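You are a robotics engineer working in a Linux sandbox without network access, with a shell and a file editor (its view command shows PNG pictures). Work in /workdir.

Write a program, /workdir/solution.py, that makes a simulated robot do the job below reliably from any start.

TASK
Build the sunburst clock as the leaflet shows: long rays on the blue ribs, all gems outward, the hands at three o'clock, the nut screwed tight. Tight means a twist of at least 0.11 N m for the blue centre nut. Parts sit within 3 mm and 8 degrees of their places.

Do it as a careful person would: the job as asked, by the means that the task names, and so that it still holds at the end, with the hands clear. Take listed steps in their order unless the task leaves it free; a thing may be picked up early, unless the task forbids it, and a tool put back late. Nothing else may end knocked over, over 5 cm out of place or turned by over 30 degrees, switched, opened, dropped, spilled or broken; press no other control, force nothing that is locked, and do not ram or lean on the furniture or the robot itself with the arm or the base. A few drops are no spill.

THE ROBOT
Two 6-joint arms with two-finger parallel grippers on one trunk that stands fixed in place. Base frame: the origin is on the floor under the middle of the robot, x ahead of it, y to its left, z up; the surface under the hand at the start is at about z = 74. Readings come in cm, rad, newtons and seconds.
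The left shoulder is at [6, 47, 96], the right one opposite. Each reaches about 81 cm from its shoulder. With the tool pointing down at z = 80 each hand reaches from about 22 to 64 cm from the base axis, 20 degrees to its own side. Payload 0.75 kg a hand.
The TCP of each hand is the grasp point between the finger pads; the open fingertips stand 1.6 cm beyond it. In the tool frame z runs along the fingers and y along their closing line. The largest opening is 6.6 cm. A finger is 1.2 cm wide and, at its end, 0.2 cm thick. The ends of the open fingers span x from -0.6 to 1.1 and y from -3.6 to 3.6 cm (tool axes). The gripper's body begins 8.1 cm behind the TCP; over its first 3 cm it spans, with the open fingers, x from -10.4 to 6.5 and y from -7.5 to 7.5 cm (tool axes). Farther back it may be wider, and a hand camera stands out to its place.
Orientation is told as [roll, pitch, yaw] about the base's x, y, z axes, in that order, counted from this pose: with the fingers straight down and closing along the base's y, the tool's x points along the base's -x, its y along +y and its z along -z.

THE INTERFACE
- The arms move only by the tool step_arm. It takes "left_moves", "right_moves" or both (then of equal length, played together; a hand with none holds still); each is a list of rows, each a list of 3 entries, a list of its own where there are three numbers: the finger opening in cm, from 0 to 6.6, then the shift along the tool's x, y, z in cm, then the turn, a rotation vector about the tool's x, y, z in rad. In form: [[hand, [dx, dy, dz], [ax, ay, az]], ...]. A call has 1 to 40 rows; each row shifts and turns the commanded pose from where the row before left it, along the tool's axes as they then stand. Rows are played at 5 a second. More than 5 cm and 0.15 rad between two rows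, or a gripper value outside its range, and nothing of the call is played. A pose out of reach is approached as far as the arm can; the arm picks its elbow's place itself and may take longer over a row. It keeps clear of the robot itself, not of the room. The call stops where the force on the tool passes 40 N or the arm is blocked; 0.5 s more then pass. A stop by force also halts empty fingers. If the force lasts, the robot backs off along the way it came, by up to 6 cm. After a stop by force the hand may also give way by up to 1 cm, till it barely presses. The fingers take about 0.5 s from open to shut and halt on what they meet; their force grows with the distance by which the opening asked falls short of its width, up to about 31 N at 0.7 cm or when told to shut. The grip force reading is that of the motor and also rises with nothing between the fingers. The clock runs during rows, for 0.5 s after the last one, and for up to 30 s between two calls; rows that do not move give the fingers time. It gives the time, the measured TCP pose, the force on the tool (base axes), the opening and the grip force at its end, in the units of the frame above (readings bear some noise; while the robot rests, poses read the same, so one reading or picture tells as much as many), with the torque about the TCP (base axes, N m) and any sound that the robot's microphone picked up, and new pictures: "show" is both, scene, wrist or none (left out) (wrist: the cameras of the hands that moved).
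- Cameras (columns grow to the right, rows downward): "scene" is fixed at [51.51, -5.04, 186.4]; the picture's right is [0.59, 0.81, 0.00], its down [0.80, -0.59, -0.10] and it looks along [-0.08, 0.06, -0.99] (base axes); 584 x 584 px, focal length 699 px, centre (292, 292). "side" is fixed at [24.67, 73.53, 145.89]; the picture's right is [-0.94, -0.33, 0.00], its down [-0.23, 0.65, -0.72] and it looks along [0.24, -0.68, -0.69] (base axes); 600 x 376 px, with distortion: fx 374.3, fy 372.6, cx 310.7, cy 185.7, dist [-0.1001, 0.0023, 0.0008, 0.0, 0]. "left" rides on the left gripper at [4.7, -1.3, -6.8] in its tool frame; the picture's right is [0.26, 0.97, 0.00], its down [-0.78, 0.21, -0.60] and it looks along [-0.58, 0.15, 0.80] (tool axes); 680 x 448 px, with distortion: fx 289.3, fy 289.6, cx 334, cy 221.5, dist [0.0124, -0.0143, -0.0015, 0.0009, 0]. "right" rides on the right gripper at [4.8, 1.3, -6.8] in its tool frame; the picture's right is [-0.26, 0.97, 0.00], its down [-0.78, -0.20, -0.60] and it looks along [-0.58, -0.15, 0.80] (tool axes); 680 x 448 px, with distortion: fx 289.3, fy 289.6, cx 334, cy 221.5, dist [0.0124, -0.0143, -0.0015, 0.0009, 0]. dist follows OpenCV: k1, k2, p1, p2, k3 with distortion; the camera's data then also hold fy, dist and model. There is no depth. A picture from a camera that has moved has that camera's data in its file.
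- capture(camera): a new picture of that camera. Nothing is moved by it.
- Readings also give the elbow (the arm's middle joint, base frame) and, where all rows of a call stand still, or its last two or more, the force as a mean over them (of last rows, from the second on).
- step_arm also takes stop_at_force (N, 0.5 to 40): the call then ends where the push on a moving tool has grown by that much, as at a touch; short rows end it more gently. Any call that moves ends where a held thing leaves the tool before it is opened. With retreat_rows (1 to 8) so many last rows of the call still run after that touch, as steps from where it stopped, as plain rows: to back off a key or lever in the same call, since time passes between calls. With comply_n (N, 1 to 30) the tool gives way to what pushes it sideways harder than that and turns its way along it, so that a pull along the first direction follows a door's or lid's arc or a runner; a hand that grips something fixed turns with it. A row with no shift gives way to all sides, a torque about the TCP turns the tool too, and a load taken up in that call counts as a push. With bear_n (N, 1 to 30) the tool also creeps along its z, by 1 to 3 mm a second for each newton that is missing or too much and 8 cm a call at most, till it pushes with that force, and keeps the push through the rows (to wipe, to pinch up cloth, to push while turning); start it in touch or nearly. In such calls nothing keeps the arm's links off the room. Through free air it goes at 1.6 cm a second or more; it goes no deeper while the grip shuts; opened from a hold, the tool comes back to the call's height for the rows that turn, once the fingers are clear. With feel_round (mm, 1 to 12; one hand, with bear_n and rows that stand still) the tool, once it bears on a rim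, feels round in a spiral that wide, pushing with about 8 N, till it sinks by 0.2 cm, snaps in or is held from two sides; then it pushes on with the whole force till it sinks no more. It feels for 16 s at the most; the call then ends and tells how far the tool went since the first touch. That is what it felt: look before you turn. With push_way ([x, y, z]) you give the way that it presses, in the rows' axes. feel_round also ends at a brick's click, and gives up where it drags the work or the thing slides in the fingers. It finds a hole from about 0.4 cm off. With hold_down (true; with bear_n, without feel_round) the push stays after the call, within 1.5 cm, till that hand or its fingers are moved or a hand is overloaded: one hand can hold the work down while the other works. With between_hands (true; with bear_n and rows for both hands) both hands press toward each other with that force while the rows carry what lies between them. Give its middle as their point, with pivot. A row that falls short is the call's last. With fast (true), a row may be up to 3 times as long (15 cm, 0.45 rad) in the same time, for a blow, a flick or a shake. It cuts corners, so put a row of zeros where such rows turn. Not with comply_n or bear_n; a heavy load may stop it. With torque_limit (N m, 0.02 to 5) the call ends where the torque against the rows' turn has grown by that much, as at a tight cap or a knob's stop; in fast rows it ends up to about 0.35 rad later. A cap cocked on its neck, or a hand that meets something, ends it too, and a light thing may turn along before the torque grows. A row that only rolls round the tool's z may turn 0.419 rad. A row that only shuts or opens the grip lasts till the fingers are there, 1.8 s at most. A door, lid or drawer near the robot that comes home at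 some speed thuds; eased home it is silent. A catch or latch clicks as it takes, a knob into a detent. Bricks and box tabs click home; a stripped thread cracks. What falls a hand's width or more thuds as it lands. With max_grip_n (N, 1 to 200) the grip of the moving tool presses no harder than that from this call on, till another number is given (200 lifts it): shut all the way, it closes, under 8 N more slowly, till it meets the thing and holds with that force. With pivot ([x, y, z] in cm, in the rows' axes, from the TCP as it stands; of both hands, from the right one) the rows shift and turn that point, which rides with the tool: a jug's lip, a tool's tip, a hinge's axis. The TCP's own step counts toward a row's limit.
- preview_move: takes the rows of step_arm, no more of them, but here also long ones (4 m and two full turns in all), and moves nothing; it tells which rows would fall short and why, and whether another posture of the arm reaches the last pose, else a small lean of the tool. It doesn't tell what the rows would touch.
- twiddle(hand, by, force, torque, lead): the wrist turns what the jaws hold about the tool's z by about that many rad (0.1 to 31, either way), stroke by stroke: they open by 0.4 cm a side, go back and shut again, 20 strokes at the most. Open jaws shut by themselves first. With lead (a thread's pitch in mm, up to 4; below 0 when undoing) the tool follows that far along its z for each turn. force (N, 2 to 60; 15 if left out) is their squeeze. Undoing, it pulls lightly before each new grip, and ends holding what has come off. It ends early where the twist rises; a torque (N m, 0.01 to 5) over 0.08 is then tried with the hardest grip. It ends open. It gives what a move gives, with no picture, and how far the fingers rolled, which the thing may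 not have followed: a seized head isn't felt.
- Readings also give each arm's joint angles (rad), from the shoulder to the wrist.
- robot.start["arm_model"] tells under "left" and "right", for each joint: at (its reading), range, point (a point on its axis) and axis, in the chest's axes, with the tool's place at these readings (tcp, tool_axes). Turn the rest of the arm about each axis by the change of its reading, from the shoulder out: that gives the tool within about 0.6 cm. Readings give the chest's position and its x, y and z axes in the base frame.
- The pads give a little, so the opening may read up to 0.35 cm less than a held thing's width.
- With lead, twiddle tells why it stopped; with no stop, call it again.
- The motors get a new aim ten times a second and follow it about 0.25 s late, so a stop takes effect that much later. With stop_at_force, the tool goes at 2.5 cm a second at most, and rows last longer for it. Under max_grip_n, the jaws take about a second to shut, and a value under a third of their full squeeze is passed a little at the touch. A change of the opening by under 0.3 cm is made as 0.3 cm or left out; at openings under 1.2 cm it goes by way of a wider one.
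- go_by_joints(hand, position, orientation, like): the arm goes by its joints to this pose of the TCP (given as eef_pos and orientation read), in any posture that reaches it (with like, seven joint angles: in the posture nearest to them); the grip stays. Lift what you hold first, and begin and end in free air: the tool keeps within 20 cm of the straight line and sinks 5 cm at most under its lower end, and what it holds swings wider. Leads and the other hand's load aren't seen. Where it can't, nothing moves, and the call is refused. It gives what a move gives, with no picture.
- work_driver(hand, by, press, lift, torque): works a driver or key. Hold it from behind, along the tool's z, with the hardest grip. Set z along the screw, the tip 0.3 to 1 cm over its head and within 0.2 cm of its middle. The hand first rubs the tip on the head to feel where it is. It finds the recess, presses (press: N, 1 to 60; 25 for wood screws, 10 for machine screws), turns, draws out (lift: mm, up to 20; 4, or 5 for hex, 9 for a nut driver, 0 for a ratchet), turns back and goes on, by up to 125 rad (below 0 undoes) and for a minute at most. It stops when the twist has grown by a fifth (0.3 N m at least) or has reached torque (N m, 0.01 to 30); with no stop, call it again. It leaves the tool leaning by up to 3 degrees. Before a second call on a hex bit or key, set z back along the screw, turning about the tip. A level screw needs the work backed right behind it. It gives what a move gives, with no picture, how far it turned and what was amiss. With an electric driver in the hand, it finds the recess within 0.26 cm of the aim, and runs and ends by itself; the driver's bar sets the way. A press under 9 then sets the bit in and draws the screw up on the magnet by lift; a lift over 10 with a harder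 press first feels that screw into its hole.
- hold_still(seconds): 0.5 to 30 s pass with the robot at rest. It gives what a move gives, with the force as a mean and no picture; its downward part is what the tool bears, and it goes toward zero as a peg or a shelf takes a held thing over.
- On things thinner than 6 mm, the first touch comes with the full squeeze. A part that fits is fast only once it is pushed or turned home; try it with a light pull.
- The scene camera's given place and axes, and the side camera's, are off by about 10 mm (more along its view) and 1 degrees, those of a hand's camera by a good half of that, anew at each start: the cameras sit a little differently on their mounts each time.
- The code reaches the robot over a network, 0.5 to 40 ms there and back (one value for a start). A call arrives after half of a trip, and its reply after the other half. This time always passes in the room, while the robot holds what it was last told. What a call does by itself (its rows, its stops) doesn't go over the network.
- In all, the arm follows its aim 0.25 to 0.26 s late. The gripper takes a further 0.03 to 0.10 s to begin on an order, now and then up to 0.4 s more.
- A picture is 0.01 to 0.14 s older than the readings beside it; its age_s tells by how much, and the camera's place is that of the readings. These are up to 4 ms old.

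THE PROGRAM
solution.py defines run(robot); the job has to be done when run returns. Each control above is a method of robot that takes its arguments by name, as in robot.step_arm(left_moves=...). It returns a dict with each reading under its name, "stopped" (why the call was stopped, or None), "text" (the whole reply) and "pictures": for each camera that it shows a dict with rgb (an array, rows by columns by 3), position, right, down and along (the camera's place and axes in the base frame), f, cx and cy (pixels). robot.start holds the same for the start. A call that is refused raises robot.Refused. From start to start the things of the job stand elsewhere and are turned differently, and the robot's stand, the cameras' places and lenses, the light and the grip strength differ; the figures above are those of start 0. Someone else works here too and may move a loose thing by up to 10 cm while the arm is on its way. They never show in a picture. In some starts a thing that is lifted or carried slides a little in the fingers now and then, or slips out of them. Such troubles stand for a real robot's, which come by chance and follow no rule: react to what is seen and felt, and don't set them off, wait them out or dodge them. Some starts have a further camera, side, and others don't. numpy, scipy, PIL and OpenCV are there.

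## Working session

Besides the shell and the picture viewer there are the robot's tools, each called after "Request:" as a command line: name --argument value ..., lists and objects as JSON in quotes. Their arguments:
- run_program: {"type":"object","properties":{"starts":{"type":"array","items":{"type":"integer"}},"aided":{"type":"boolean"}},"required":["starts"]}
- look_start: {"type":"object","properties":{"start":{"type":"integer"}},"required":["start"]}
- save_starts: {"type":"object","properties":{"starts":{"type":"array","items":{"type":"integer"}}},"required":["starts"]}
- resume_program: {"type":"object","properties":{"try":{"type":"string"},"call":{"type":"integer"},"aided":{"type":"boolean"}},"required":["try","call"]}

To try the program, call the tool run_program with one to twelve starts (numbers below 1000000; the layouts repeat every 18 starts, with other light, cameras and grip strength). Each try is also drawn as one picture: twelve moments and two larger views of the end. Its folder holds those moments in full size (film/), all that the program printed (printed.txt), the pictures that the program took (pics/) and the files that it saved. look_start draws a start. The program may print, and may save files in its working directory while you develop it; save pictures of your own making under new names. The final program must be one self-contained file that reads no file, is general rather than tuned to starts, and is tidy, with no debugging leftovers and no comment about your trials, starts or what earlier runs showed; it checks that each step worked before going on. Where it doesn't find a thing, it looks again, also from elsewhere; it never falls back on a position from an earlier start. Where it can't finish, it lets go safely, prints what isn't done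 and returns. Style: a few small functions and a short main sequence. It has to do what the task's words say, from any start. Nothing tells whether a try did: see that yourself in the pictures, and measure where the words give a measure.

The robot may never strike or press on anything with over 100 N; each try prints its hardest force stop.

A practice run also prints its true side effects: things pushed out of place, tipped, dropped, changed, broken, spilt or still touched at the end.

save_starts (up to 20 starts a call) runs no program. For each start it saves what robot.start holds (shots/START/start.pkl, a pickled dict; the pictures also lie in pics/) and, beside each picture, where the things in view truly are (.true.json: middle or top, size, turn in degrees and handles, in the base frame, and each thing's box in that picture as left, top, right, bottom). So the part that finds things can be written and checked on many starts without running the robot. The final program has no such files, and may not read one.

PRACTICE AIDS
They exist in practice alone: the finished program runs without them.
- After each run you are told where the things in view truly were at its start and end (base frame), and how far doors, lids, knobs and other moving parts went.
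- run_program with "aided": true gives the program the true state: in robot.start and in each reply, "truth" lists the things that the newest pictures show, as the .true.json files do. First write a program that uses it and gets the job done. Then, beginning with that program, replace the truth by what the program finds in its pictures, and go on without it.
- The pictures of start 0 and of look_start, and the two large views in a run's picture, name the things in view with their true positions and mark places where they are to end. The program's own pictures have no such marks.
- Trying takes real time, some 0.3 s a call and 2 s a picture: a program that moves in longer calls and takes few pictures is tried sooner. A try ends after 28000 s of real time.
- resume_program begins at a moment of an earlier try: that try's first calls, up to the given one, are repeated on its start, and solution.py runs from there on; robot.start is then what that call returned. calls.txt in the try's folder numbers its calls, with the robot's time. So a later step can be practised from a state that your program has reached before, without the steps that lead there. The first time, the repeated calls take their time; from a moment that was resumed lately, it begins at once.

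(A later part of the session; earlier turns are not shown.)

```bash
cd /workdir && cat src/c_arm.py
```

```text
# ---------------------------------------------------------------- moving

DOWN = turn(y=np.pi)
REACH = 60.1   # of the wrist from the shoulder, just short of a straight elbow
BEND = 2.15    # the most that the wrist bends
OPEN = 6.6
BODY = box(np.linspace(-10.4, 6.5, 9), np.linspace(-7.5, 7.5, 8), [-8.1])
LEAD = np.array([[-0.002, -0.024, 0, 0, 0, 0], [0.002, 0.004, 0, 0, 0, 0]])   # to overcome friction, either way


class Arm:
    """One arm. Its readings are off by a fixed angle at each joint, which calibration finds."""

    def __init__(self, robot, side):
        model = robot.start["arm_model"][side]
        shoulder, elbow, wrist = np.array(model["point"])[[1, 3, 5]]
        self.links = norm([elbow - shoulder, wrist - elbow, model["tcp"] - wrist], axis=1)
        self.shoulder = shoulder + robot.start["chest position"]
        self.home = pose(20, 68 * np.sign(shoulder[1]), 105) @ DOWN
        self.robot, self.side, self.opening = robot, side, OPEN
        self.read(robot.start)
        self.aim, self.lead, self.offsets = self.joints, np.zeros(6), np.zeros(6)
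        self.mount = inv(self.tool) @ camera_place(robot.start["pictures"][side])

    def forward(self, q):
        upper, fore = (Rotation.from_euler("ZY", np.stack([q[..., 0], slope], -1))
                       for slope in (q[..., 1], q[..., 1] + q[..., 2]))
        hand = fore * Rotation.from_euler("ZYZ", q[..., 3:])
        tcp = sum(link.apply([0, 0, length]) for link, length in zip((upper, fore, hand), self.links))
        return pose(np.concatenate([self.shoulder + tcp, hand.as_rotvec()], -1))

    def wrist(self, tool):
        return tool[..., :3, 3] - self.links[2] * tool[..., :3, 2] - self.shoulder

    def inverse(self, tool, reach=REACH):
        """Joint angles for a tool pose, or for the nearest one at that height which is in reach."""
        x, y, z = self.wrist(tool).T
        span = np.minimum(norm([x, y, z], axis=0), reach)
        first, second = (np.arccos(np.minimum((a * a + span ** 2 - b * b) / (2 * a * span), 1))
                         for a, b in (self.links[:2], self.links[1::-1]))
        swing, slope = np.arctan2(y, x), np.arccos(z / span)
        fore = Rotation.from_euler("ZY", np.stack([swing, slope + second], -1))
        hand = (fore.inv() * Rotation.from_matrix(tool[..., :3, :3])).as_euler("ZYZ")
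        return np.concatenate([np.stack([swing, slope - first, first + second], -1), hand], -1)

    def strain(self, tools, lift):
        """How awkward tool poses are, and those up to lift above them; far over 20 is impossible."""
        q = self.inverse(tools) - self.offsets
        span = np.maximum(*(norm(self.wrist(raised(tools, h)), axis=-1) for h in (0, lift)))
        from_trunk = norm((self.wrist(tools) + self.shoulder)[..., :2], axis=-1)
        over = np.maximum([span - 59.5, 28 - from_trunk, abs(q[..., 5]) - 2.85, q[..., 4] - 2.05, 0.3 - q[..., 4]], 0).sum(0)
        return 20 * (1 + tools[..., 2, 2]) + 0.5 * np.maximum(span - 57, 0) + 200 * over

    def read(self, reply):
        angles = Rotation.from_euler("xyz", reply[self.side + "_orientation"]).as_rotvec()
        self.joints = self.inverse(pose(*reply[self.side + "_eef_pos"], *angles) @ DOWN, np.inf)
        self.reply, self.width = reply, reply[self.side + "_opening"]

    @property
    def tool(self):
        return self.forward(self.joints + self.offsets)

    @property
    def aimed(self):
        return self.forward(self.aim + self.offsets)

    def line(self, start, goal, step):
        """Joint angles along a straight line, the wrist rolling the way round that its range allows."""
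        first, last = self.forward(np.array([start, goal]) * [1, 1, 1, 1, 1, 0])
        way = twist(inv(first) @ last)
        for n in count(int(norm(way[:3]) / step) + 2):
            path = self.inverse(first @ pose(np.linspace(0 * way, way, n)))
            path[:, 5] += np.linspace(start[5], goal[5], n)
            path[0], path[-1] = start, goal
            path[1:, 4] = np.minimum(path[1:, 4], BEND)
            if norm(self.steps(path)[:, 3:], axis=1).max() < 0.135:
                return path

    def steps(self, path):
        tools = self.forward(np.array(path))
        return twist(inv(tools[:-1]) @ tools[1:])

    def move(self, *tools, opening=None, step=4.0, wait=1, **options):
        """Goes through tool poses, then waits some rows."""
        orders = [self.aim + self.lead]
        for tool in tools:
            for joints in self.line(self.aim, self.inverse(tool) - self.offsets, step)[1:]:
                lead = np.clip(self.lead + 6 * (joints - self.aim), *LEAD)
                orders += [self.aim + lead] * bool(norm(lead - self.lead) > 0.01) + [joints + lead]
                self.aim, self.lead = joints, lead
        self.opening = self.opening if opening is None else opening
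        rows = [[self.opening, s[:3], s[3:]] for s in self.steps(orders + orders[-1:] * wait).round(7).tolist()]
        for i in range(0, len(rows), 40):
            self.read(self.robot.step_arm(**{self.side + "_moves": rows[i:i + 40]}, **options))
            if self.reply["stopped"] or "out of reach" in self.reply["text"]:
                self.rebase()
                raise Mishap(self.reply["stopped"] or "a pose is out of reach")

    def rebase(self):
        self.aim, self.lead = self.joints, np.zeros(6)

    @property
    def lag(self):
        """The twist by which the aim lies beyond the tool."""
        return twist(inv(self.tool) @ self.aimed)

    @property
    def torque(self):
        """The torque against the tool's clockwise turn."""
        return -self.tool[:3, 2] @ self.reply[self.side + "_ft_torque"]

    def glide(self, tool):
        """Goes slowly to a pose nearby, allowing for the lag. Returns the new lag."""
        self.move(tool @ pose(self.lag), step=1.0)
        return self.lag

    def grip(self, opening):
        self.move(opening=opening, wait=3)

    def take(self, tool):
        for height in (0.7, 0):
            self.glide(raised(tool, height))
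        self.grip(0)

    def picture(self):
        return self.robot.capture(camera=self.side)["pictures"][self.side]

    def view(self, picture, joints):
        tool = self.forward(joints + self.offsets)
        return View(picture, tool @ self.mount).hide(finger_shapes(self.width + 0.05), tool)

    def look(self):
        return self.view(self.picture(), self.joints)


def gripper_points(opening):
    """Points on the fingers, the camera and the gripper's body, in the tool frame."""
    fingers = [np.linspace(points[:4], points[4:], 4).reshape(-1, 3) for points, _ in finger_shapes(opening)]
    return np.vstack([*fingers, box(np.linspace(2.5, 7.5, 4), np.linspace(-3.5, 3.5, 5), [-5.5]), BODY])


class Terrain:
    """The height of some solids, each grown sideways by a margin, at each place round the clock."""
    CELL = 0.25

    def __init__(self, clock, solids, margin=0.25):
        self.corner = clock[:2, 3] - (40, 80)
        self.heights = np.full((640, 320), clock[2, 3] + TABLE, np.float32)
        for points in sorted(solids, key=lambda p: p[:, 2].max()):
            fill(self.heights, (points[:, :2] - self.corner) / self.CELL, points[:, 2].max())
        self.heights = cv2.dilate(self.heights, np.ones((2 * round(margin / self.CELL) + 1,) * 2))

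    def under(self, points):
        i, j = np.clip(((points[..., :2] - self.corner) / self.CELL).round().astype(int), 0, (319, 639)).T
        return self.heights[j, i].T

    def depth(self, frames, points):
        """How far the deepest of the points would stick in something, for each frame."""
        spots = apply(frames, points)
        return (self.under(spots) - spots[..., 2]).max(-1)


# ---------------------------------------------------------------- calibrating

CLOCK_VIEWS = ((-2.4, 0.45, 0.0), (-1.6, 0.3, 0.7), (-0.8, 0.55, -0.3), (0.0, 0.2, 0.0),
               (0.8, 0.55, 0.3), (1.6, 0.3, -0.7), (2.4, 0.45, 0.0))   # roll, lean, lean's bearing
MOUNT_SIGMA = np.array([0.5, 0.5, 0.5, 0.008, 0.008, 0.008])
OFFSET_SIGMA = np.array([0.03, 0.012, 0.012, 0.06, 0.06, 0.06])


def clock_views(arm, clock):
    ahead = np.arctan2(*(clock[:2, 3] - arm.shoulder[:2])[::-1])
    return [pose(*clock[:3, 3], 0, 0, ahead + bearing) @ turn(y=-lean) @ turn(z=roll - bearing) @ DOWN @ pose(4, 0, -14)
            for roll, lean, bearing in CLOCK_VIEWS]


def sighting(view, found):
    """A fitted pose in the camera's frame, and the matrix that scales its errors to unit size."""
    covariance = inv(found.information + np.eye(6)) + np.diag([0.03] * 3 + [0.002] * 3) ** 2
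    return inv(view.place) @ found.pose, inv(np.linalg.cholesky(covariance))


def sight_fingers(arm, pictures):
    """Finds the tool frame from the hand's camera; in the mean picture only the fingers stay sharp."""
    view = View({**pictures[0], "rgb": np.mean([p["rgb"] for p in pictures], 0)}, arm.mount)
    found = fit([view], finger_shapes(arm.width), np.eye(4), MOUNT_SIGMA, 40)
    if found.support < 0.4:
        raise Stuck(f"the {arm.side} camera does not show the fingers")
    return sighting(view, found)


def adjust(arms, clock, fingers, sightings):
    """Sets the arms' offsets and mounts so that all sightings agree. Returns the clock's pose."""
    mounts = {arm: inv(fingers[arm][0]) for arm in arms}

    def errors(x):
        seen = []
        for arm, values in zip(arms, x[4:].reshape(-1, 12)):
            arm.offsets, arm.mount = values[:6], pose(values[6:]) @ mounts[arm]
            joints, poses, scales = map(np.array, zip(*sightings[arm]))
            cameras = arm.forward(joints + arm.offsets) @ arm.mount
            off = twist(inv(cameras @ poses) @ clock @ pose(*x[:3], 0, 0, x[3]))
            seen += [*np.einsum("nij,nj->ni", scales, off), fingers[arm][1] @ values[6:], arm.offsets / OFFSET_SIGMA]
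        return np.r_[np.ravel(seen), x[:4] / (3, 3, 0.25, 0.05)]

    x = np.zeros(4 + 12 * len(arms))
    for loss in ("soft_l1", "cauchy"):
        x = least_squares(errors, x, loss=loss, f_scale=2, x_scale="jac", max_nfev=30).x
    errors(x)
    return clock @ pose(*x[:3], 0, 0, x[3])


def calibrate(arms, clock, shots):
    """shots: for each arm, (joint angles, picture) pairs that show the bare clock. Returns its pose."""
    fingers = {arm: sight_fingers(arm, [picture for _, picture in shots[arm]]) for arm in arms}
    for arm in arms:
        arm.mount = inv(fingers[arm][0])
    for sigma, reach in (((3, 3, 2, 0.08, 0.08, 0.08), 50), ((0.5, 0.5, 0.5, 0.02, 0.02, 0.02), 8)):
        sightings = {arm: [] for arm in arms}
        for arm in arms:
            for joints, picture in shots[arm]:
                view = arm.view(picture, joints)
                found = fit([view], CLOCK, clock, sigma, reach)
                if found.support > 0.55:
                    sightings[arm].append((joints, *sighting(view, found)))
            if len(sightings[arm]) < (2 if reach > 10 else 5):
                raise Stuck(f"the {arm.side} camera does not show the clock well enough")
        clock = adjust(arms, clock, fingers, sightings)
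    return clock
```

```bash
cd /workdir && cat src/a_geom.py src/b_vision.py
```

```text
"""Builds the sunburst clock: long rays, short rays, dial, hour hand, minute hand, nut.

The scene camera tells roughly where things lie. Each hand's camera is calibrated on the bare
clock body, then measures every part before it is gripped, in the grip, and on its seat.
Units are cm and rad; a pose is a 4x4 matrix, a twist a shift and a rotation vector.
"""
from contextlib import suppress
from dataclasses import dataclass, replace
from functools import cache
from itertools import count, product

import cv2
import numpy as np
from numpy.linalg import inv, norm
from scipy.optimize import least_squares, linear_sum_assignment
from scipy.spatial.transform import Rotation

random = np.random.default_rng(0)


class Mishap(Exception):
    """A step did not work; it is worth looking again and trying anew."""


class Stuck(Exception):
    """The job cannot go on."""


# ---------------------------------------------------------------- poses

def pose(*values):
    """The pose of a twist, given as an array (or a stack of them) or as its first numbers."""
    t = np.array(values[0] if np.ndim(values[0]) else (values + (0,) * 6)[:6], float)
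    m = np.tile(np.eye(4), t.shape[:-1] + (1, 1))
    m[..., :3, :3] = Rotation.from_rotvec(t[..., 3:]).as_matrix()
    m[..., :3, 3] = t[..., :3]
    return m


def twist(m):
    return np.concatenate([m[..., :3, 3], Rotation.from_matrix(m[..., :3, :3]).as_rotvec()], -1)


def turn(x=0.0, y=0.0, z=0.0):
    return pose(0, 0, 0, x, y, z)


def spins(angles):
    return pose(np.outer(angles, (0, 0, 0, 0, 0, 1)))


def raised(m, height):
    return pose(0, 0, height) @ m


def levelled(m, z):
    return pose(*m[:2, 3], z, 0, 0, np.arctan2(m[1, 0], m[0, 0]))


def apart(a, b):
    return norm(a[..., :3, 3] - b[..., :3, 3], axis=-1)


def apply(m, points):
    return points @ np.swapaxes(m[..., :3, :3], -1, -2) + m[..., None, :3, 3]


# ---------------------------------------------------------------- what things look like
# A shape is a convex point set and the mix of red, green and blue in which it outshines what
# borders on it (None: it only hides; ANY: it just differs). Later shapes cover earlier ones.

PALE, GREY, BRIGHT = (-1, 1, 1), (-1.5, 1.5, 0), (0, 0, 1)
DARK, BLUE, PINK = (-1, 0, 0), (-1, 0, 1), (0.3, -1.3, 1)
GLOSSY_BLACK, MIRROR, ANY = (-1.8, 1.2, 0.2), (-0.8, 0, 0), (0, 0, 0)


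def box(xs, ys, zs):
    return np.array(list(product(xs, ys, zs)), float)


def square(width, *zs):
    return box((-width / 2, width / 2), (-width / 2, width / 2), zs)


def rings(*radii_and_heights, sides=24, x=0.0):
    angles = np.arange(sides) * 2 * np.pi / sides
    return np.array([[x + r * np.cos(a), r * np.sin(a), z]
                     for r, z in radii_and_heights for a in angles])


def placed(shapes, frame):
    return [(apply(frame, points), colour) for points, colour in shapes]


def corners(shapes):
    return np.vstack([points for points, _ in shapes])


def bar_shapes(length, width, height):
    ends, sides = (-length / 2, length / 2), (-width / 2, width / 2)
    return [(box(ends, sides, (-height / 2, height / 2)), None), (box(ends, sides, [height / 2]), PALE)]


def ray_shapes(length, tiles, gem_colour):
    starts = np.linspace(2.56 - length / 2, length / 2 - 2.43, tiles)
    return [*bar_shapes(length, 1.3, 1.16),
            *[(box((x, x + 0.9), (-0.45, 0.45), [0.63]), MIRROR) for x in starts],
            (rings((0.59, 0.63), (0.3, 0.92), sides=12, x=length / 2 - 0.72), gem_colour)]


def hand_shapes(length, hole, colour):
    faces = (0.05, 0.3)
    pointer = np.vstack([box([1], (-0.3, 0.3), faces), box([length - 1.2], (-0.46, 0.46), faces),
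                         box([length], [0], faces)])
    return [(pointer, colour), (rings((1.1, 0), (1.1, 0.9)), colour), (square(hole, 0.9), ANY)]


def finger_shapes(opening):
    """The two fingers in the tool frame; only their tapered ends are known well."""
    def cut(z):
        along = (1.6 - z) / 3.1
        return box((-0.16 - 1.075 * along, 0.83 + 0.628 * along),
                   opening / 2 + np.array([0.007 + 0.291 * along, 0.167 + 1.34 * along]), [z])
    return [(np.vstack([cut(low), cut(high)]) * [1, side, 1], colour)
            for low, high, colour in ((1.6, -1.5, DARK), (-1.4, -5.5, None)) for side in (-1, 1)]


RIB = np.vstack([box((5.0, 8.6), (-0.246, 0.246), (0, 0.56)), box((5.21, 8.39), (-0.03, 0.03), [0.78])])
CLOCK = [(rings((10.46, 0), (10.46, -0.5), sides=48), GREY),
         *[(apply(turn(z=hour * np.pi / 6), RIB), BRIGHT if hour % 3 else BLUE) for hour in range(12)],
         (np.vstack([square(1.4, 0, 2.5), rings((0.3, 5.4), sides=8)]), None)]
MAT, TABLE = -2.1, -3.1   # heights in the clock's frame
BOARD = box((-15.8, 16), (-43, 43), [MAT])
RIM_AND_LEAFLET = [box((16 + step, 40), (-60, 60), [MAT + 0.6 + 1.7 * max(step - 2, 0)]) for step in range(15)]


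@dataclass(eq=False)
class Kind:
    """A kind of part. Its frame has x toward the gem, the 12 or the pointer, and z up."""
    name: str
    shapes: list
    width: float              # between the fingers
    floor: float              # height that the fingertips have to stay above
    headings: tuple           # ways that the hand may face when it grips
    seats: list               # where it ends, in the clock's frame
    entry: float              # height over its seat at which it first meets the rib or the post
    offsets: tuple = (0.0,)   # places along x where it may be gripped
    rolls: tuple = (0.0,)     # how it may be rolled when it is met or seated, for some more reach
    upright: "Kind" = None    # what it is when it has not fallen over
    righting: tuple = (0.0, 0.0)   # the turn with which it is put down so that it comes upright

    def __post_init__(self):
        self.upright = self.upright or self
        self.bottom = corners(self.shapes)[:, 2].min()


@dataclass(eq=False)
class Part:
    kind: Kind
    pose: np.ndarray

    @property
    def shapes(self):
        return placed(self.kind.shapes, self.pose)


def ray_kind(name, length, tiles, gem_colour, hours):
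    seats = [turn(z=hour * np.pi / 6) @ pose(4.2 + length / 2, 0, 0.58) for hour in hours]
    return Kind(name, ray_shapes(length, tiles, gem_colour), 1.3, -0.58, (0, np.pi), seats, 0.8,
                offsets=(-2.5, -1.5, -0.5, 0.5), rolls=(0, 0.1, -0.1))


ANY_WAY = tuple(np.radians(np.arange(0, 360, 15)))
ALONG_POINTER = tuple(a for a in ANY_WAY if abs(np.cos(a)) > 0.7)
LONG = ray_kind("long ray", 9.8, 5, BLUE, (0, 3, 6, 9))
SHORT = ray_kind("short ray", 7.3, 3, DARK, (1, 2, 4, 5, 7, 8, 10, 11))
DIAL = Kind("dial", [(rings((6, 0), (6, 0.4)), PALE), (rings((0.3, 0.45), (0.15, 0.65), sides=8, x=5.5), PINK),
                     (rings((1.55, 1.5)), MIRROR), (square(1.5, 1.5), ANY)], 3.1, 0.5, ANY_WAY, [pose(0, 0, 1.2)], 4.2)
HOUR = Kind("hour hand", hand_shapes(3.6, 1.1, GLOSSY_BLACK), 2.2, 0, ALONG_POINTER,
            [pose(0, 0, 2.7, 0, 0, -np.pi / 2)], 2.7)
MINUTE = Kind("minute hand", hand_shapes(5.4, 0.8, PINK), 2.2, 0, ALONG_POINTER, [pose(0, 0, 3.6)], 1.8)
NUT = Kind("nut", [(rings((1.2, 0), (1.2, 1.6), (0.55, 2.2), sides=12), BLUE)], 2.35, 0, ANY_WAY[1::2],
           [pose(0, 0, 5.0)], 0.3)   # its seat is where its thread starts
RAYS, ORDER = (LONG, SHORT), (LONG, SHORT, DIAL, HOUR, MINUTE, NUT)
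FALLEN = {ray: replace(ray, shapes=bar_shapes(np.ptp(corners(ray.shapes)[:, 0]), 1.2, 1.3), width=1.2, floor=-0.3,
                       offsets=(0.0,), righting=(-0.95, 0)) for ray in RAYS}   # on its side, the gem toward -y


# ---------------------------------------------------------------- seeing

def camera_place(picture):
    axes = np.array([picture["right"], picture["down"], picture["along"]]).T
    return pose(*picture["position"], *Rotation.from_matrix(axes).as_rotvec())


def fill(canvas, spots, value):
    hull = cv2.convexHull(np.clip(spots * 16, -1e5, 1e5).round().astype(np.int32))
    cv2.fillConvexPoly(canvas, hull, value, shift=4)


class View:
    """An undistorted picture and its camera's place. A fourth layer marks the usable pixels."""

    def __init__(self, picture, place):
        self.place, self.f, self.centre = place, picture["f"], np.array([picture["cx"], picture["cy"]])
        lens = np.array([[self.f, 0, picture["cx"]], [0, picture.get("fy", self.f), picture["cy"]], [0, 0, 1]])
        ideal = lens.copy()
        ideal[1, 1] = self.f
        image = np.dstack([picture["rgb"], np.ones(picture["rgb"].shape[:2])]).astype(np.float32)
        self.image = cv2.undistort(image, lens, np.array(picture.get("dist", np.zeros(5))), None, ideal)

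    def project(self, points):
        seen = apply(inv(self.place), points)
        return seen[..., :2] / np.maximum(seen[..., 2:], 0.3) * self.f + self.centre

    def hide(self, shapes, frame):
        mask = np.zeros(self.image.shape[:2], np.uint8)
        for points, _ in shapes:
            fill(mask, self.project(apply(frame, points)), 1)
        self.image[cv2.dilate(mask, np.ones((5, 5))) > 0, 3] = 0
        return self

    def from_above(self, xs, ys, z):
        """The picture as it falls on a level plane; rows follow y and columns x."""
        grid = np.stack(np.broadcast_arrays(xs[None], ys[:, None], z), -1)
        return pixels(self.image, self.project(grid))


def pixels(image, spots):
    return cv2.remap(image, spots.astype(np.float32), None, cv2.INTER_LINEAR)


class Outline:
    """Spots along the visible edges of some shapes in one view, and how they move with a twist."""

    def __init__(self, view, shapes, frame, spacing):
        layers, found = np.full(view.image.shape[:2], -1, np.float32), []
        for layer, (points, colour) in enumerate(shapes):
            spots = view.project(apply(frame, points))
            fill(layers, spots, layer)
            loop = cv2.convexHull(spots.astype(np.float32), returnPoints=False)[:, 0]
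            loop = np.r_[loop, loop[0]]
            sides = np.diff(spots[loop], axis=0)
            run = np.r_[0, np.cumsum(norm(sides, axis=1))]
            if colour:
                at = np.linspace(0, run[-1], 2 * int(np.clip(run[-1] / spacing, 8, 150)) + 1)[1::2]
                found.append(np.c_[np.array([np.interp(at, run, axis) for axis in points[loop].T]).T,
                                   sides[np.searchsorted(run, at) - 1, ::-1] * [1, -1],
                                   np.tile([*colour, layer], (len(at), 1))])
        points, normals, colours, layer = np.split(np.vstack(found), [3, 5, 8], axis=1)
        normals = normals / (norm(normals, axis=1, keepdims=True) + 1e-9)
        spots = view.project(apply(frame, points))
        near = spots + np.multiply.outer([-1.5, 1.5, 3], normals)
        keep = ((pixels(layers, near) <= layer.T) & (pixels(view.image, near)[..., 3] > 0.9)).all(0)
        keep[0] |= not keep.any()
        self.view, self.spots, self.normals = view, spots[keep], normals[keep]
        self.colours = colours[keep].astype(np.float32)
        self.unsigned, self.certain = ~self.colours.any(1), norm(self.colours, axis=1) >= 1
        self.flow = (view.project(apply(frame @ pose(1e-4 * np.eye(6)), points[keep])) - self.spots) / 1e-4
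        self.across = (self.flow * self.normals).sum(-1).T

    def contrast(self, moves, blur):
        """The step in colour across each spot, after each of some moves in the picture."""
        image = cv2.blur(self.view.image, (2 * blur + 1,) * 2)
        inner, outer = (pixels(image, moves + (self.spots + side * (blur + 0.5) * self.normals)) for side in (-1, 1))
        change = (inner - outer)[..., :3]
        steps = np.einsum("mnc,nc->mn", change, self.colours)
        steps[:, self.unsigned] = norm(change[:, self.unsigned], axis=-1) / 2
        return steps * (inner[..., 3] * outer[..., 3]) ** 2

    def on_edge(self):
        before, here, after = self.contrast(np.multiply.outer([-2.5, 0, 2.5], self.normals), 1)
        return (here > 12) & (here > before) & (here > after)


@dataclass
class Fit:
    pose: np.ndarray
    support: float            # share of the outline that lies on an edge of the right colour
    score: float
    information: np.ndarray   # inverse covariance of the pose's twist


def fit(views, shapes, guess, sigma, reach):
    """Moves a guessed pose, uncertain by the twist sigma or reach pixels, till the outlines match."""
    sigma, best = np.array(sigma), np.zeros((1, 6))
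    for scale in np.geomspace(reach, 0.15, int(3 * np.log(reach / 0.15))):
        outlines = [Outline(view, shapes, guess @ pose(best[0]), 4 + scale) for view in views]
        across = np.vstack([o.across for o in outlines])
        spread = inv(6 * across.T @ across / len(across) / scale ** 2 + np.diag(2 / sigma ** 2))
        size = 600 if scale > 1 else 200
        trials = np.vstack([best, best[random.integers(len(best), size=size)]
                            + random.normal(size=(size, 6)) @ np.linalg.cholesky(spread).T])
        scores = -2 * ((trials / sigma) ** 2).sum(1)
        for o in outlines:
            steps = o.contrast(np.tensordot(trials - best[0], o.flow, 1), max(1, round(scale / 2)))
            scores += np.arcsinh(np.maximum(steps, -10) / 20).sum(1) * (1 + scale / 4)
        best = trials[np.argsort(-scores)[:20 if scale > 1 else 5]]
    on_edge, certain = np.hstack([(o.on_edge(), o.certain) for o in outlines])
    return Fit(guess @ pose(best[0]), on_edge[certain].sum() / max(certain.sum(), 20), scores.max() - 0.4 * certain.sum(),
               across[on_edge].T @ across[on_edge] / 1.5 ** 2)


def stencil(group, cell, size):
    """How much of each cell some convex point sets cover, seen from above."""
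    mask = np.zeros((8 * size + 4,) * 2, np.float32)
    for points in group:
        fill(mask, 4 * (points[:, :2] / cell + size) + 1.5, 1)
    return cv2.resize(mask, None, fx=0.25, fy=0.25, interpolation=cv2.INTER_AREA)


def search(view, shapes, centre, half, cell=0.25, turns=np.radians(np.arange(0, 360, 5))):
    """Level poses round centre at which the shapes match the picture, as (score, pose), best first."""
    size = int(norm(corners(shapes)[:, :2], axis=1).max() / cell) + 1
    xs, ys = (centre[i] + np.arange(-half[i] / cell - size, half[i] / cell + size) * cell for i in (0, 1))
    scores, total, frames = 0, 0, spins(turns)
    for colour in {colour for _, colour in shapes} - {None, ANY}:
        group = [points for points, c in shapes if c == colour]
        plan = view.from_above(xs, ys, centre[2] + np.vstack(group)[:, 2].mean())
        slope = np.gradient(cv2.GaussianBlur(plan[..., :3] @ np.float32(colour), (0, 0), 0.7))
        slope = slope / (np.hypot(*slope) + 8) * cv2.erode(plan[..., 3], None)
        inflow = -np.gradient(slope[0], axis=0) - np.gradient(slope[1], axis=1)
        weight = sum(cv2.arcLength(cv2.convexHull(np.float32(p[:, :2] / cell)), True) for p in group) ** 0.5
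        masks = [stencil([apply(frame, points) for points in group], cell, size) for frame in frames]
        scores += np.array([cv2.matchTemplate(inflow, mask, cv2.TM_CCORR) for mask in masks]) / weight
        total += weight
    top = scores.max(0)
    peaks = sorted(np.argwhere(top == cv2.dilate(top, np.ones((5, 5)))), key=lambda peak: -top[tuple(peak)])
    return [(top[j, i] / total, pose(xs[i + size], ys[j + size], centre[2], 0, 0, turns[scores[:, j, i].argmax()]))
            for j, i in peaks[:100]]
```

```bash
cd /workdir && cat src/z_shim.py; cat /tmp/x_hub.py
```

```text
# ---- development shim
import pickle as _pk, time as _tm, sys as _sys, traceback as _tb
np.set_printoptions(precision=2, suppress=True, linewidth=200)
class _Log:
    def __init__(s, robot):
        s.robot, s.start, s.Refused = robot, robot.start, robot.Refused
        s.f = open('log.pkl', 'wb'); s.n = 0; s.put('start', {}, robot.start)
    def put(s, name, kw, r):
        s.last = r if 'time' in r else getattr(s, 'last', dict(time=0)); r = dict(r); pics = {}
        for c, p in (r.get('pictures') or {}).items():
            p['n'] = (s.n, c); p = dict(p); p['png'] = cv2.imencode('.png', p.pop('rgb')[:, :, ::-1])[1].tobytes(); pics[c] = p
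        r['pictures'] = pics
        _pk.dump(dict(n=s.n, call=name, kw=kw, reply=r, wall=_tm.time()), s.f); s.f.flush(); s.n += 1
        if name != 'start':
            extra = [l for l in r.get('text', '').split('\n') if l and not l.startswith(('left_', 'right_', 'chest', 'time', 'left joints', 'right joints')) and 'pics/' not in l]
            if r.get('stopped') or (extra and name != 'capture'): _say('!!', name, r.get('stopped'), extra)
    def __getattr__(s, name):
        def call(**kw):
            r = getattr(s.robot, name)(**kw); s.put(name, kw, r); return r
        return call
_L = None
def _say(*a): print(f'[{_L.n - 1} {_L.last["time"]:.0f}s]', *a, file=_T, flush=True)
def _rec(**k): _pk.dump(dict(n=_L.n - 1, **k), _F); _F.flush()
def _tw(m): t = twist(m); return np.r_[t[:3], np.degrees(t[3:])]
def _wrap(owner, name, after=None, before=None):
    old = getattr(owner, name)
    def new(*a, **k):
        if before: before(*a, **k)
        r = old(*a, **k)
        if after: after(r, *a, **k)
        return r
    setattr(owner, name, new)
def _kname(k): return k.name + ('' if k.upright is k else '~')
def _kindname(shapes):
    for k in [*ORDER, *FALLEN.values()]:
        if k.shapes is shapes: return _kname(k)
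    return 'clock' if len(shapes) >= len(CLOCK) else 'gem' if len(shapes) == 1 and len(shapes[0][0]) == 24 else 'held'
def _state(job):
    K = [*ORDER, *FALLEN.values()]; P = lambda p: p and (K.index(p.kind), p.pose)
    return dict(clock=job.bench.clock, arms=[(a.offsets, a.mount, a.aim, a.lead, a.opening) for a in job.arms], active=job.active and job.active.side, shift=job.scene_shift,
             loose=[P(p) for p in job.bench.loose], built=[P(p) for p in job.bench.built], held=P(job.held))
def _restore(robot, run, n):
    f = open(f'/workdir/runs/{run}/fits.pkl', 'rb'); start = _pk.load(open(f'/workdir/runs/{run}/log.pkl', 'rb'))['reply']
    while True:
        st = _pk.load(f)
        if st['what'] == 'state' and st['n'] == n: break
    now, robot.start = robot.start, start; job = Job(robot); robot.start = now
    K = [*ORDER, *FALLEN.values()]; P = lambda p: p and Part(K[p[0]], p[1])
    job.bench = Bench(st['clock']); job.scene_shift = st['shift']; job.bench.loose = [P(p) for p in st['loose']]; job.held = P(st['held'])
    job.bench.built = [Part(K[k], min(K[k].seats, key=lambda s: norm(s - m))) for k, m in st['built']]
    for a, v in zip(job.arms, st['arms']):
        a.offsets, a.mount, a.aim, a.lead, a.opening = v; a.read(now)
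        if a.side == st['active']: job.active = a
    return job
def _install():
    me = type('M', (), {'__getattr__': lambda s, n: globals()[n], '__setattr__': lambda s, n, v: globals().__setitem__(n, v)})()
    _wrap(View, '__init__', lambda r, v, p, place: v.__dict__.update(n=p.get('n'), hidden=[]))
    _wrap(View, 'hide', lambda r, v, sh, fr: v.hidden.append((sh, fr)))
    def on_fit(r, views, shapes, guess, sigma, reach):
        name = _kindname(shapes); by = _sys._getframe(2).f_code.co_name
        _rec(what='fit', by=by, name=name, shapes=shapes, views=[(v.n, v.place, list(v.hidden)) for v in views], guess=guess, sigma=sigma, reach=reach, pose=r.pose, support=r.support, score=r.score)
        _say('      fit', by, name, len(views), f'sup {r.support:.2f} sc {r.score:.0f}', 'at', r.pose[:3, 3], 'moved', _tw(inv(guess) @ r.pose))
    _wrap(me, 'fit', on_fit)
    _wrap(me, 'adjust', lambda r, arms, *a: _say('adjust', _tw(r), *[(np.degrees(x.offsets), x.mount[:3, 3]) for x in arms]))
    _wrap(Bench, 'find_parts', lambda r, b, v: (_say('parts', len(b.built), 'built', ' '.join(f'{p.kind.name}({p.pose[0,3]:.1f},{p.pose[1,3]:.1f},{np.degrees(np.arctan2(p.pose[1,0],p.pose[0,0])):.0f})' for p in b.loose))))
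    _wrap(Bench, 'locate', lambda r, b, p, v: _say('   located', _kname(p.kind), _tw(p.pose), 'tilt %.0f' % np.degrees(np.arccos(min(p.pose[2, 2], 1)))))
    _wrap(Bench, 'accept', lambda r, b, p: r and _say('BUILT', p.kind.name, len(b.built)))
    def on_glide(r, arm, tool, **k):
        e = arm.tool @ inv(tool); _say('      glide', arm.side, tool[:3, 3], 'err mm', 10 * (arm.tool[:3, 3] - tool[:3, 3]), 'deg', _tw(e)[3:], 'lag', 10 * (arm.tool[:3, 3] - arm.aimed[:3, 3]), 'F', arm.reply[arm.side + '_wrist_force'])
    _wrap(Arm, 'glide', on_glide)
    def on_move(r, arm, *tools, **k):
        fr = _sys._getframe(2)
        if fr.f_code.co_name == 'lower' and 'goal' in fr.f_locals:
            t = fr.f_locals['tool']; _say('      stage', 'goal %.2f' % fr.f_locals['goal'], 'err mm', 10 * (t[:3, :3].T @ (arm.tool - t)[:3, 3])[:2], 'h %.2f' % (arm.tool - t)[2, 3], 'F', arm.reply[arm.side + '_wrist_force'])
        if fr.f_code.co_name == 'screw': _say('      turn', 'j6 %.2f/%.2f' % (arm.joints[5], arm.aim[5]), 'torque %.2f' % arm.torque)
    _wrap(Arm, 'move', on_move)
    _wrap(me, 'lower', lambda r, arm, tool, entry: _say('   lower %.2f' % r, 'span %.1f' % norm(arm.wrist(tool))))
    _wrap(Arm, 'grip', lambda r, arm, o: _say('   grip', o, arm.width, arm.tool[:3, 3]))
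    _wrap(me, 'screw', lambda r, arm, axis, turns: _say('   screw', r, len(turns), 'torque %.2f' % arm.torque, 'nut', (inv(axis) @ arm.tool @ pose(0, 0, 1.8))[:3, 3], 'w', arm.width, 'tilt %.0f' % np.degrees(np.arccos(-arm.tool[2, 2]))))
    _wrap(Job, 'tighten', lambda r, job: _say('TIGHT', job.tight), before=lambda job: _rec(what='state', **_state(job)))
    _wrap(Arm, 'rebase', before=lambda arm: _say('   rebase', _tw(inv(arm.tool) @ arm.aimed)))
    _wrap(me, 'route', lambda r, arms, b, part, seat: _say('route', _kname(part.kind), part.pose[:3, 3], r.arm.side, 'grip', r.grip[:3, 3], 'tilt %.0f' % np.degrees(np.arccos(min(1, -r.grip[2, 2]))), 'to', seat[:2, 3], r.spot if r.spot is None else _tw(r.spot)))
    _wrap(Job, 'put_down', lambda r, job, *a: _say('PUT DOWN', r.kind.name, r.pose[:3, 3]))
    _wrap(Job, 'fit_next', before=lambda job, kind: (_rec(what='state', **_state(job)), _say('NEXT', kind.name)))
    _wrap(Job, 'seat', before=lambda job, seat: _rec(what='state', **_state(job)))
    for e in (Mishap, Stuck): e.__init__ = lambda s, *a: _say(type(s).__name__.upper(), *a)
_run = run
def run(robot):
    global _L, _T, _F
    _T, _F = open('trace.txt', 'w'), open('fits.pkl', 'wb'); _L = _Log(robot); _install(); t = _tm.process_time()
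    try: _run(_L)
    except Exception: _tb.print_exc(file=_T); _T.flush(); raise
    print('cpu', round(_tm.process_time() - t), 'sim', _L.last['time'], 'calls', _L.n)
DIAL.seats[0] = pose(0, 0, 0.78); DIAL.entry += 0.42
HOUR.seats[0] = pose(0, 0, 2.6, 0, 0, -np.pi / 2); HOUR.entry += 0.1
MINUTE.seats[0] = pose(0, 0, 3.5); MINUTE.entry += 0.1
Bench.missing = lambda self: [kind for kind in ORDER[2:] for _ in self.free_seats(kind)]
_withdraw = Job.withdraw
def withdraw(job):
    if job.tight:
        with suppress(Mishap):
            arm = job.active; axis = job.bench.clock @ NUT.seats[0]
            grip = max(grips(NUT)[0][:7], key=lambda g: len(stroke(arm, axis, g))); turns = stroke(arm, axis, grip)
            job.travel(arm, raised(axis @ turns[0] @ grip, HOVER), margin=0.5, opening=NUT.width + 1.2); arm.take(axis @ turns[0] @ grip)
            for _ in range(25):
                arm.move(axis @ turn(z=-0.06) @ inv(axis) @ arm.aimed, wait=2)
                _say('OVER', 'j6 %.2f/%.2f' % (arm.joints[5], arm.aim[5]), 'torque %.2f' % arm.torque)
    _withdraw(job)
Job.withdraw = withdraw
```

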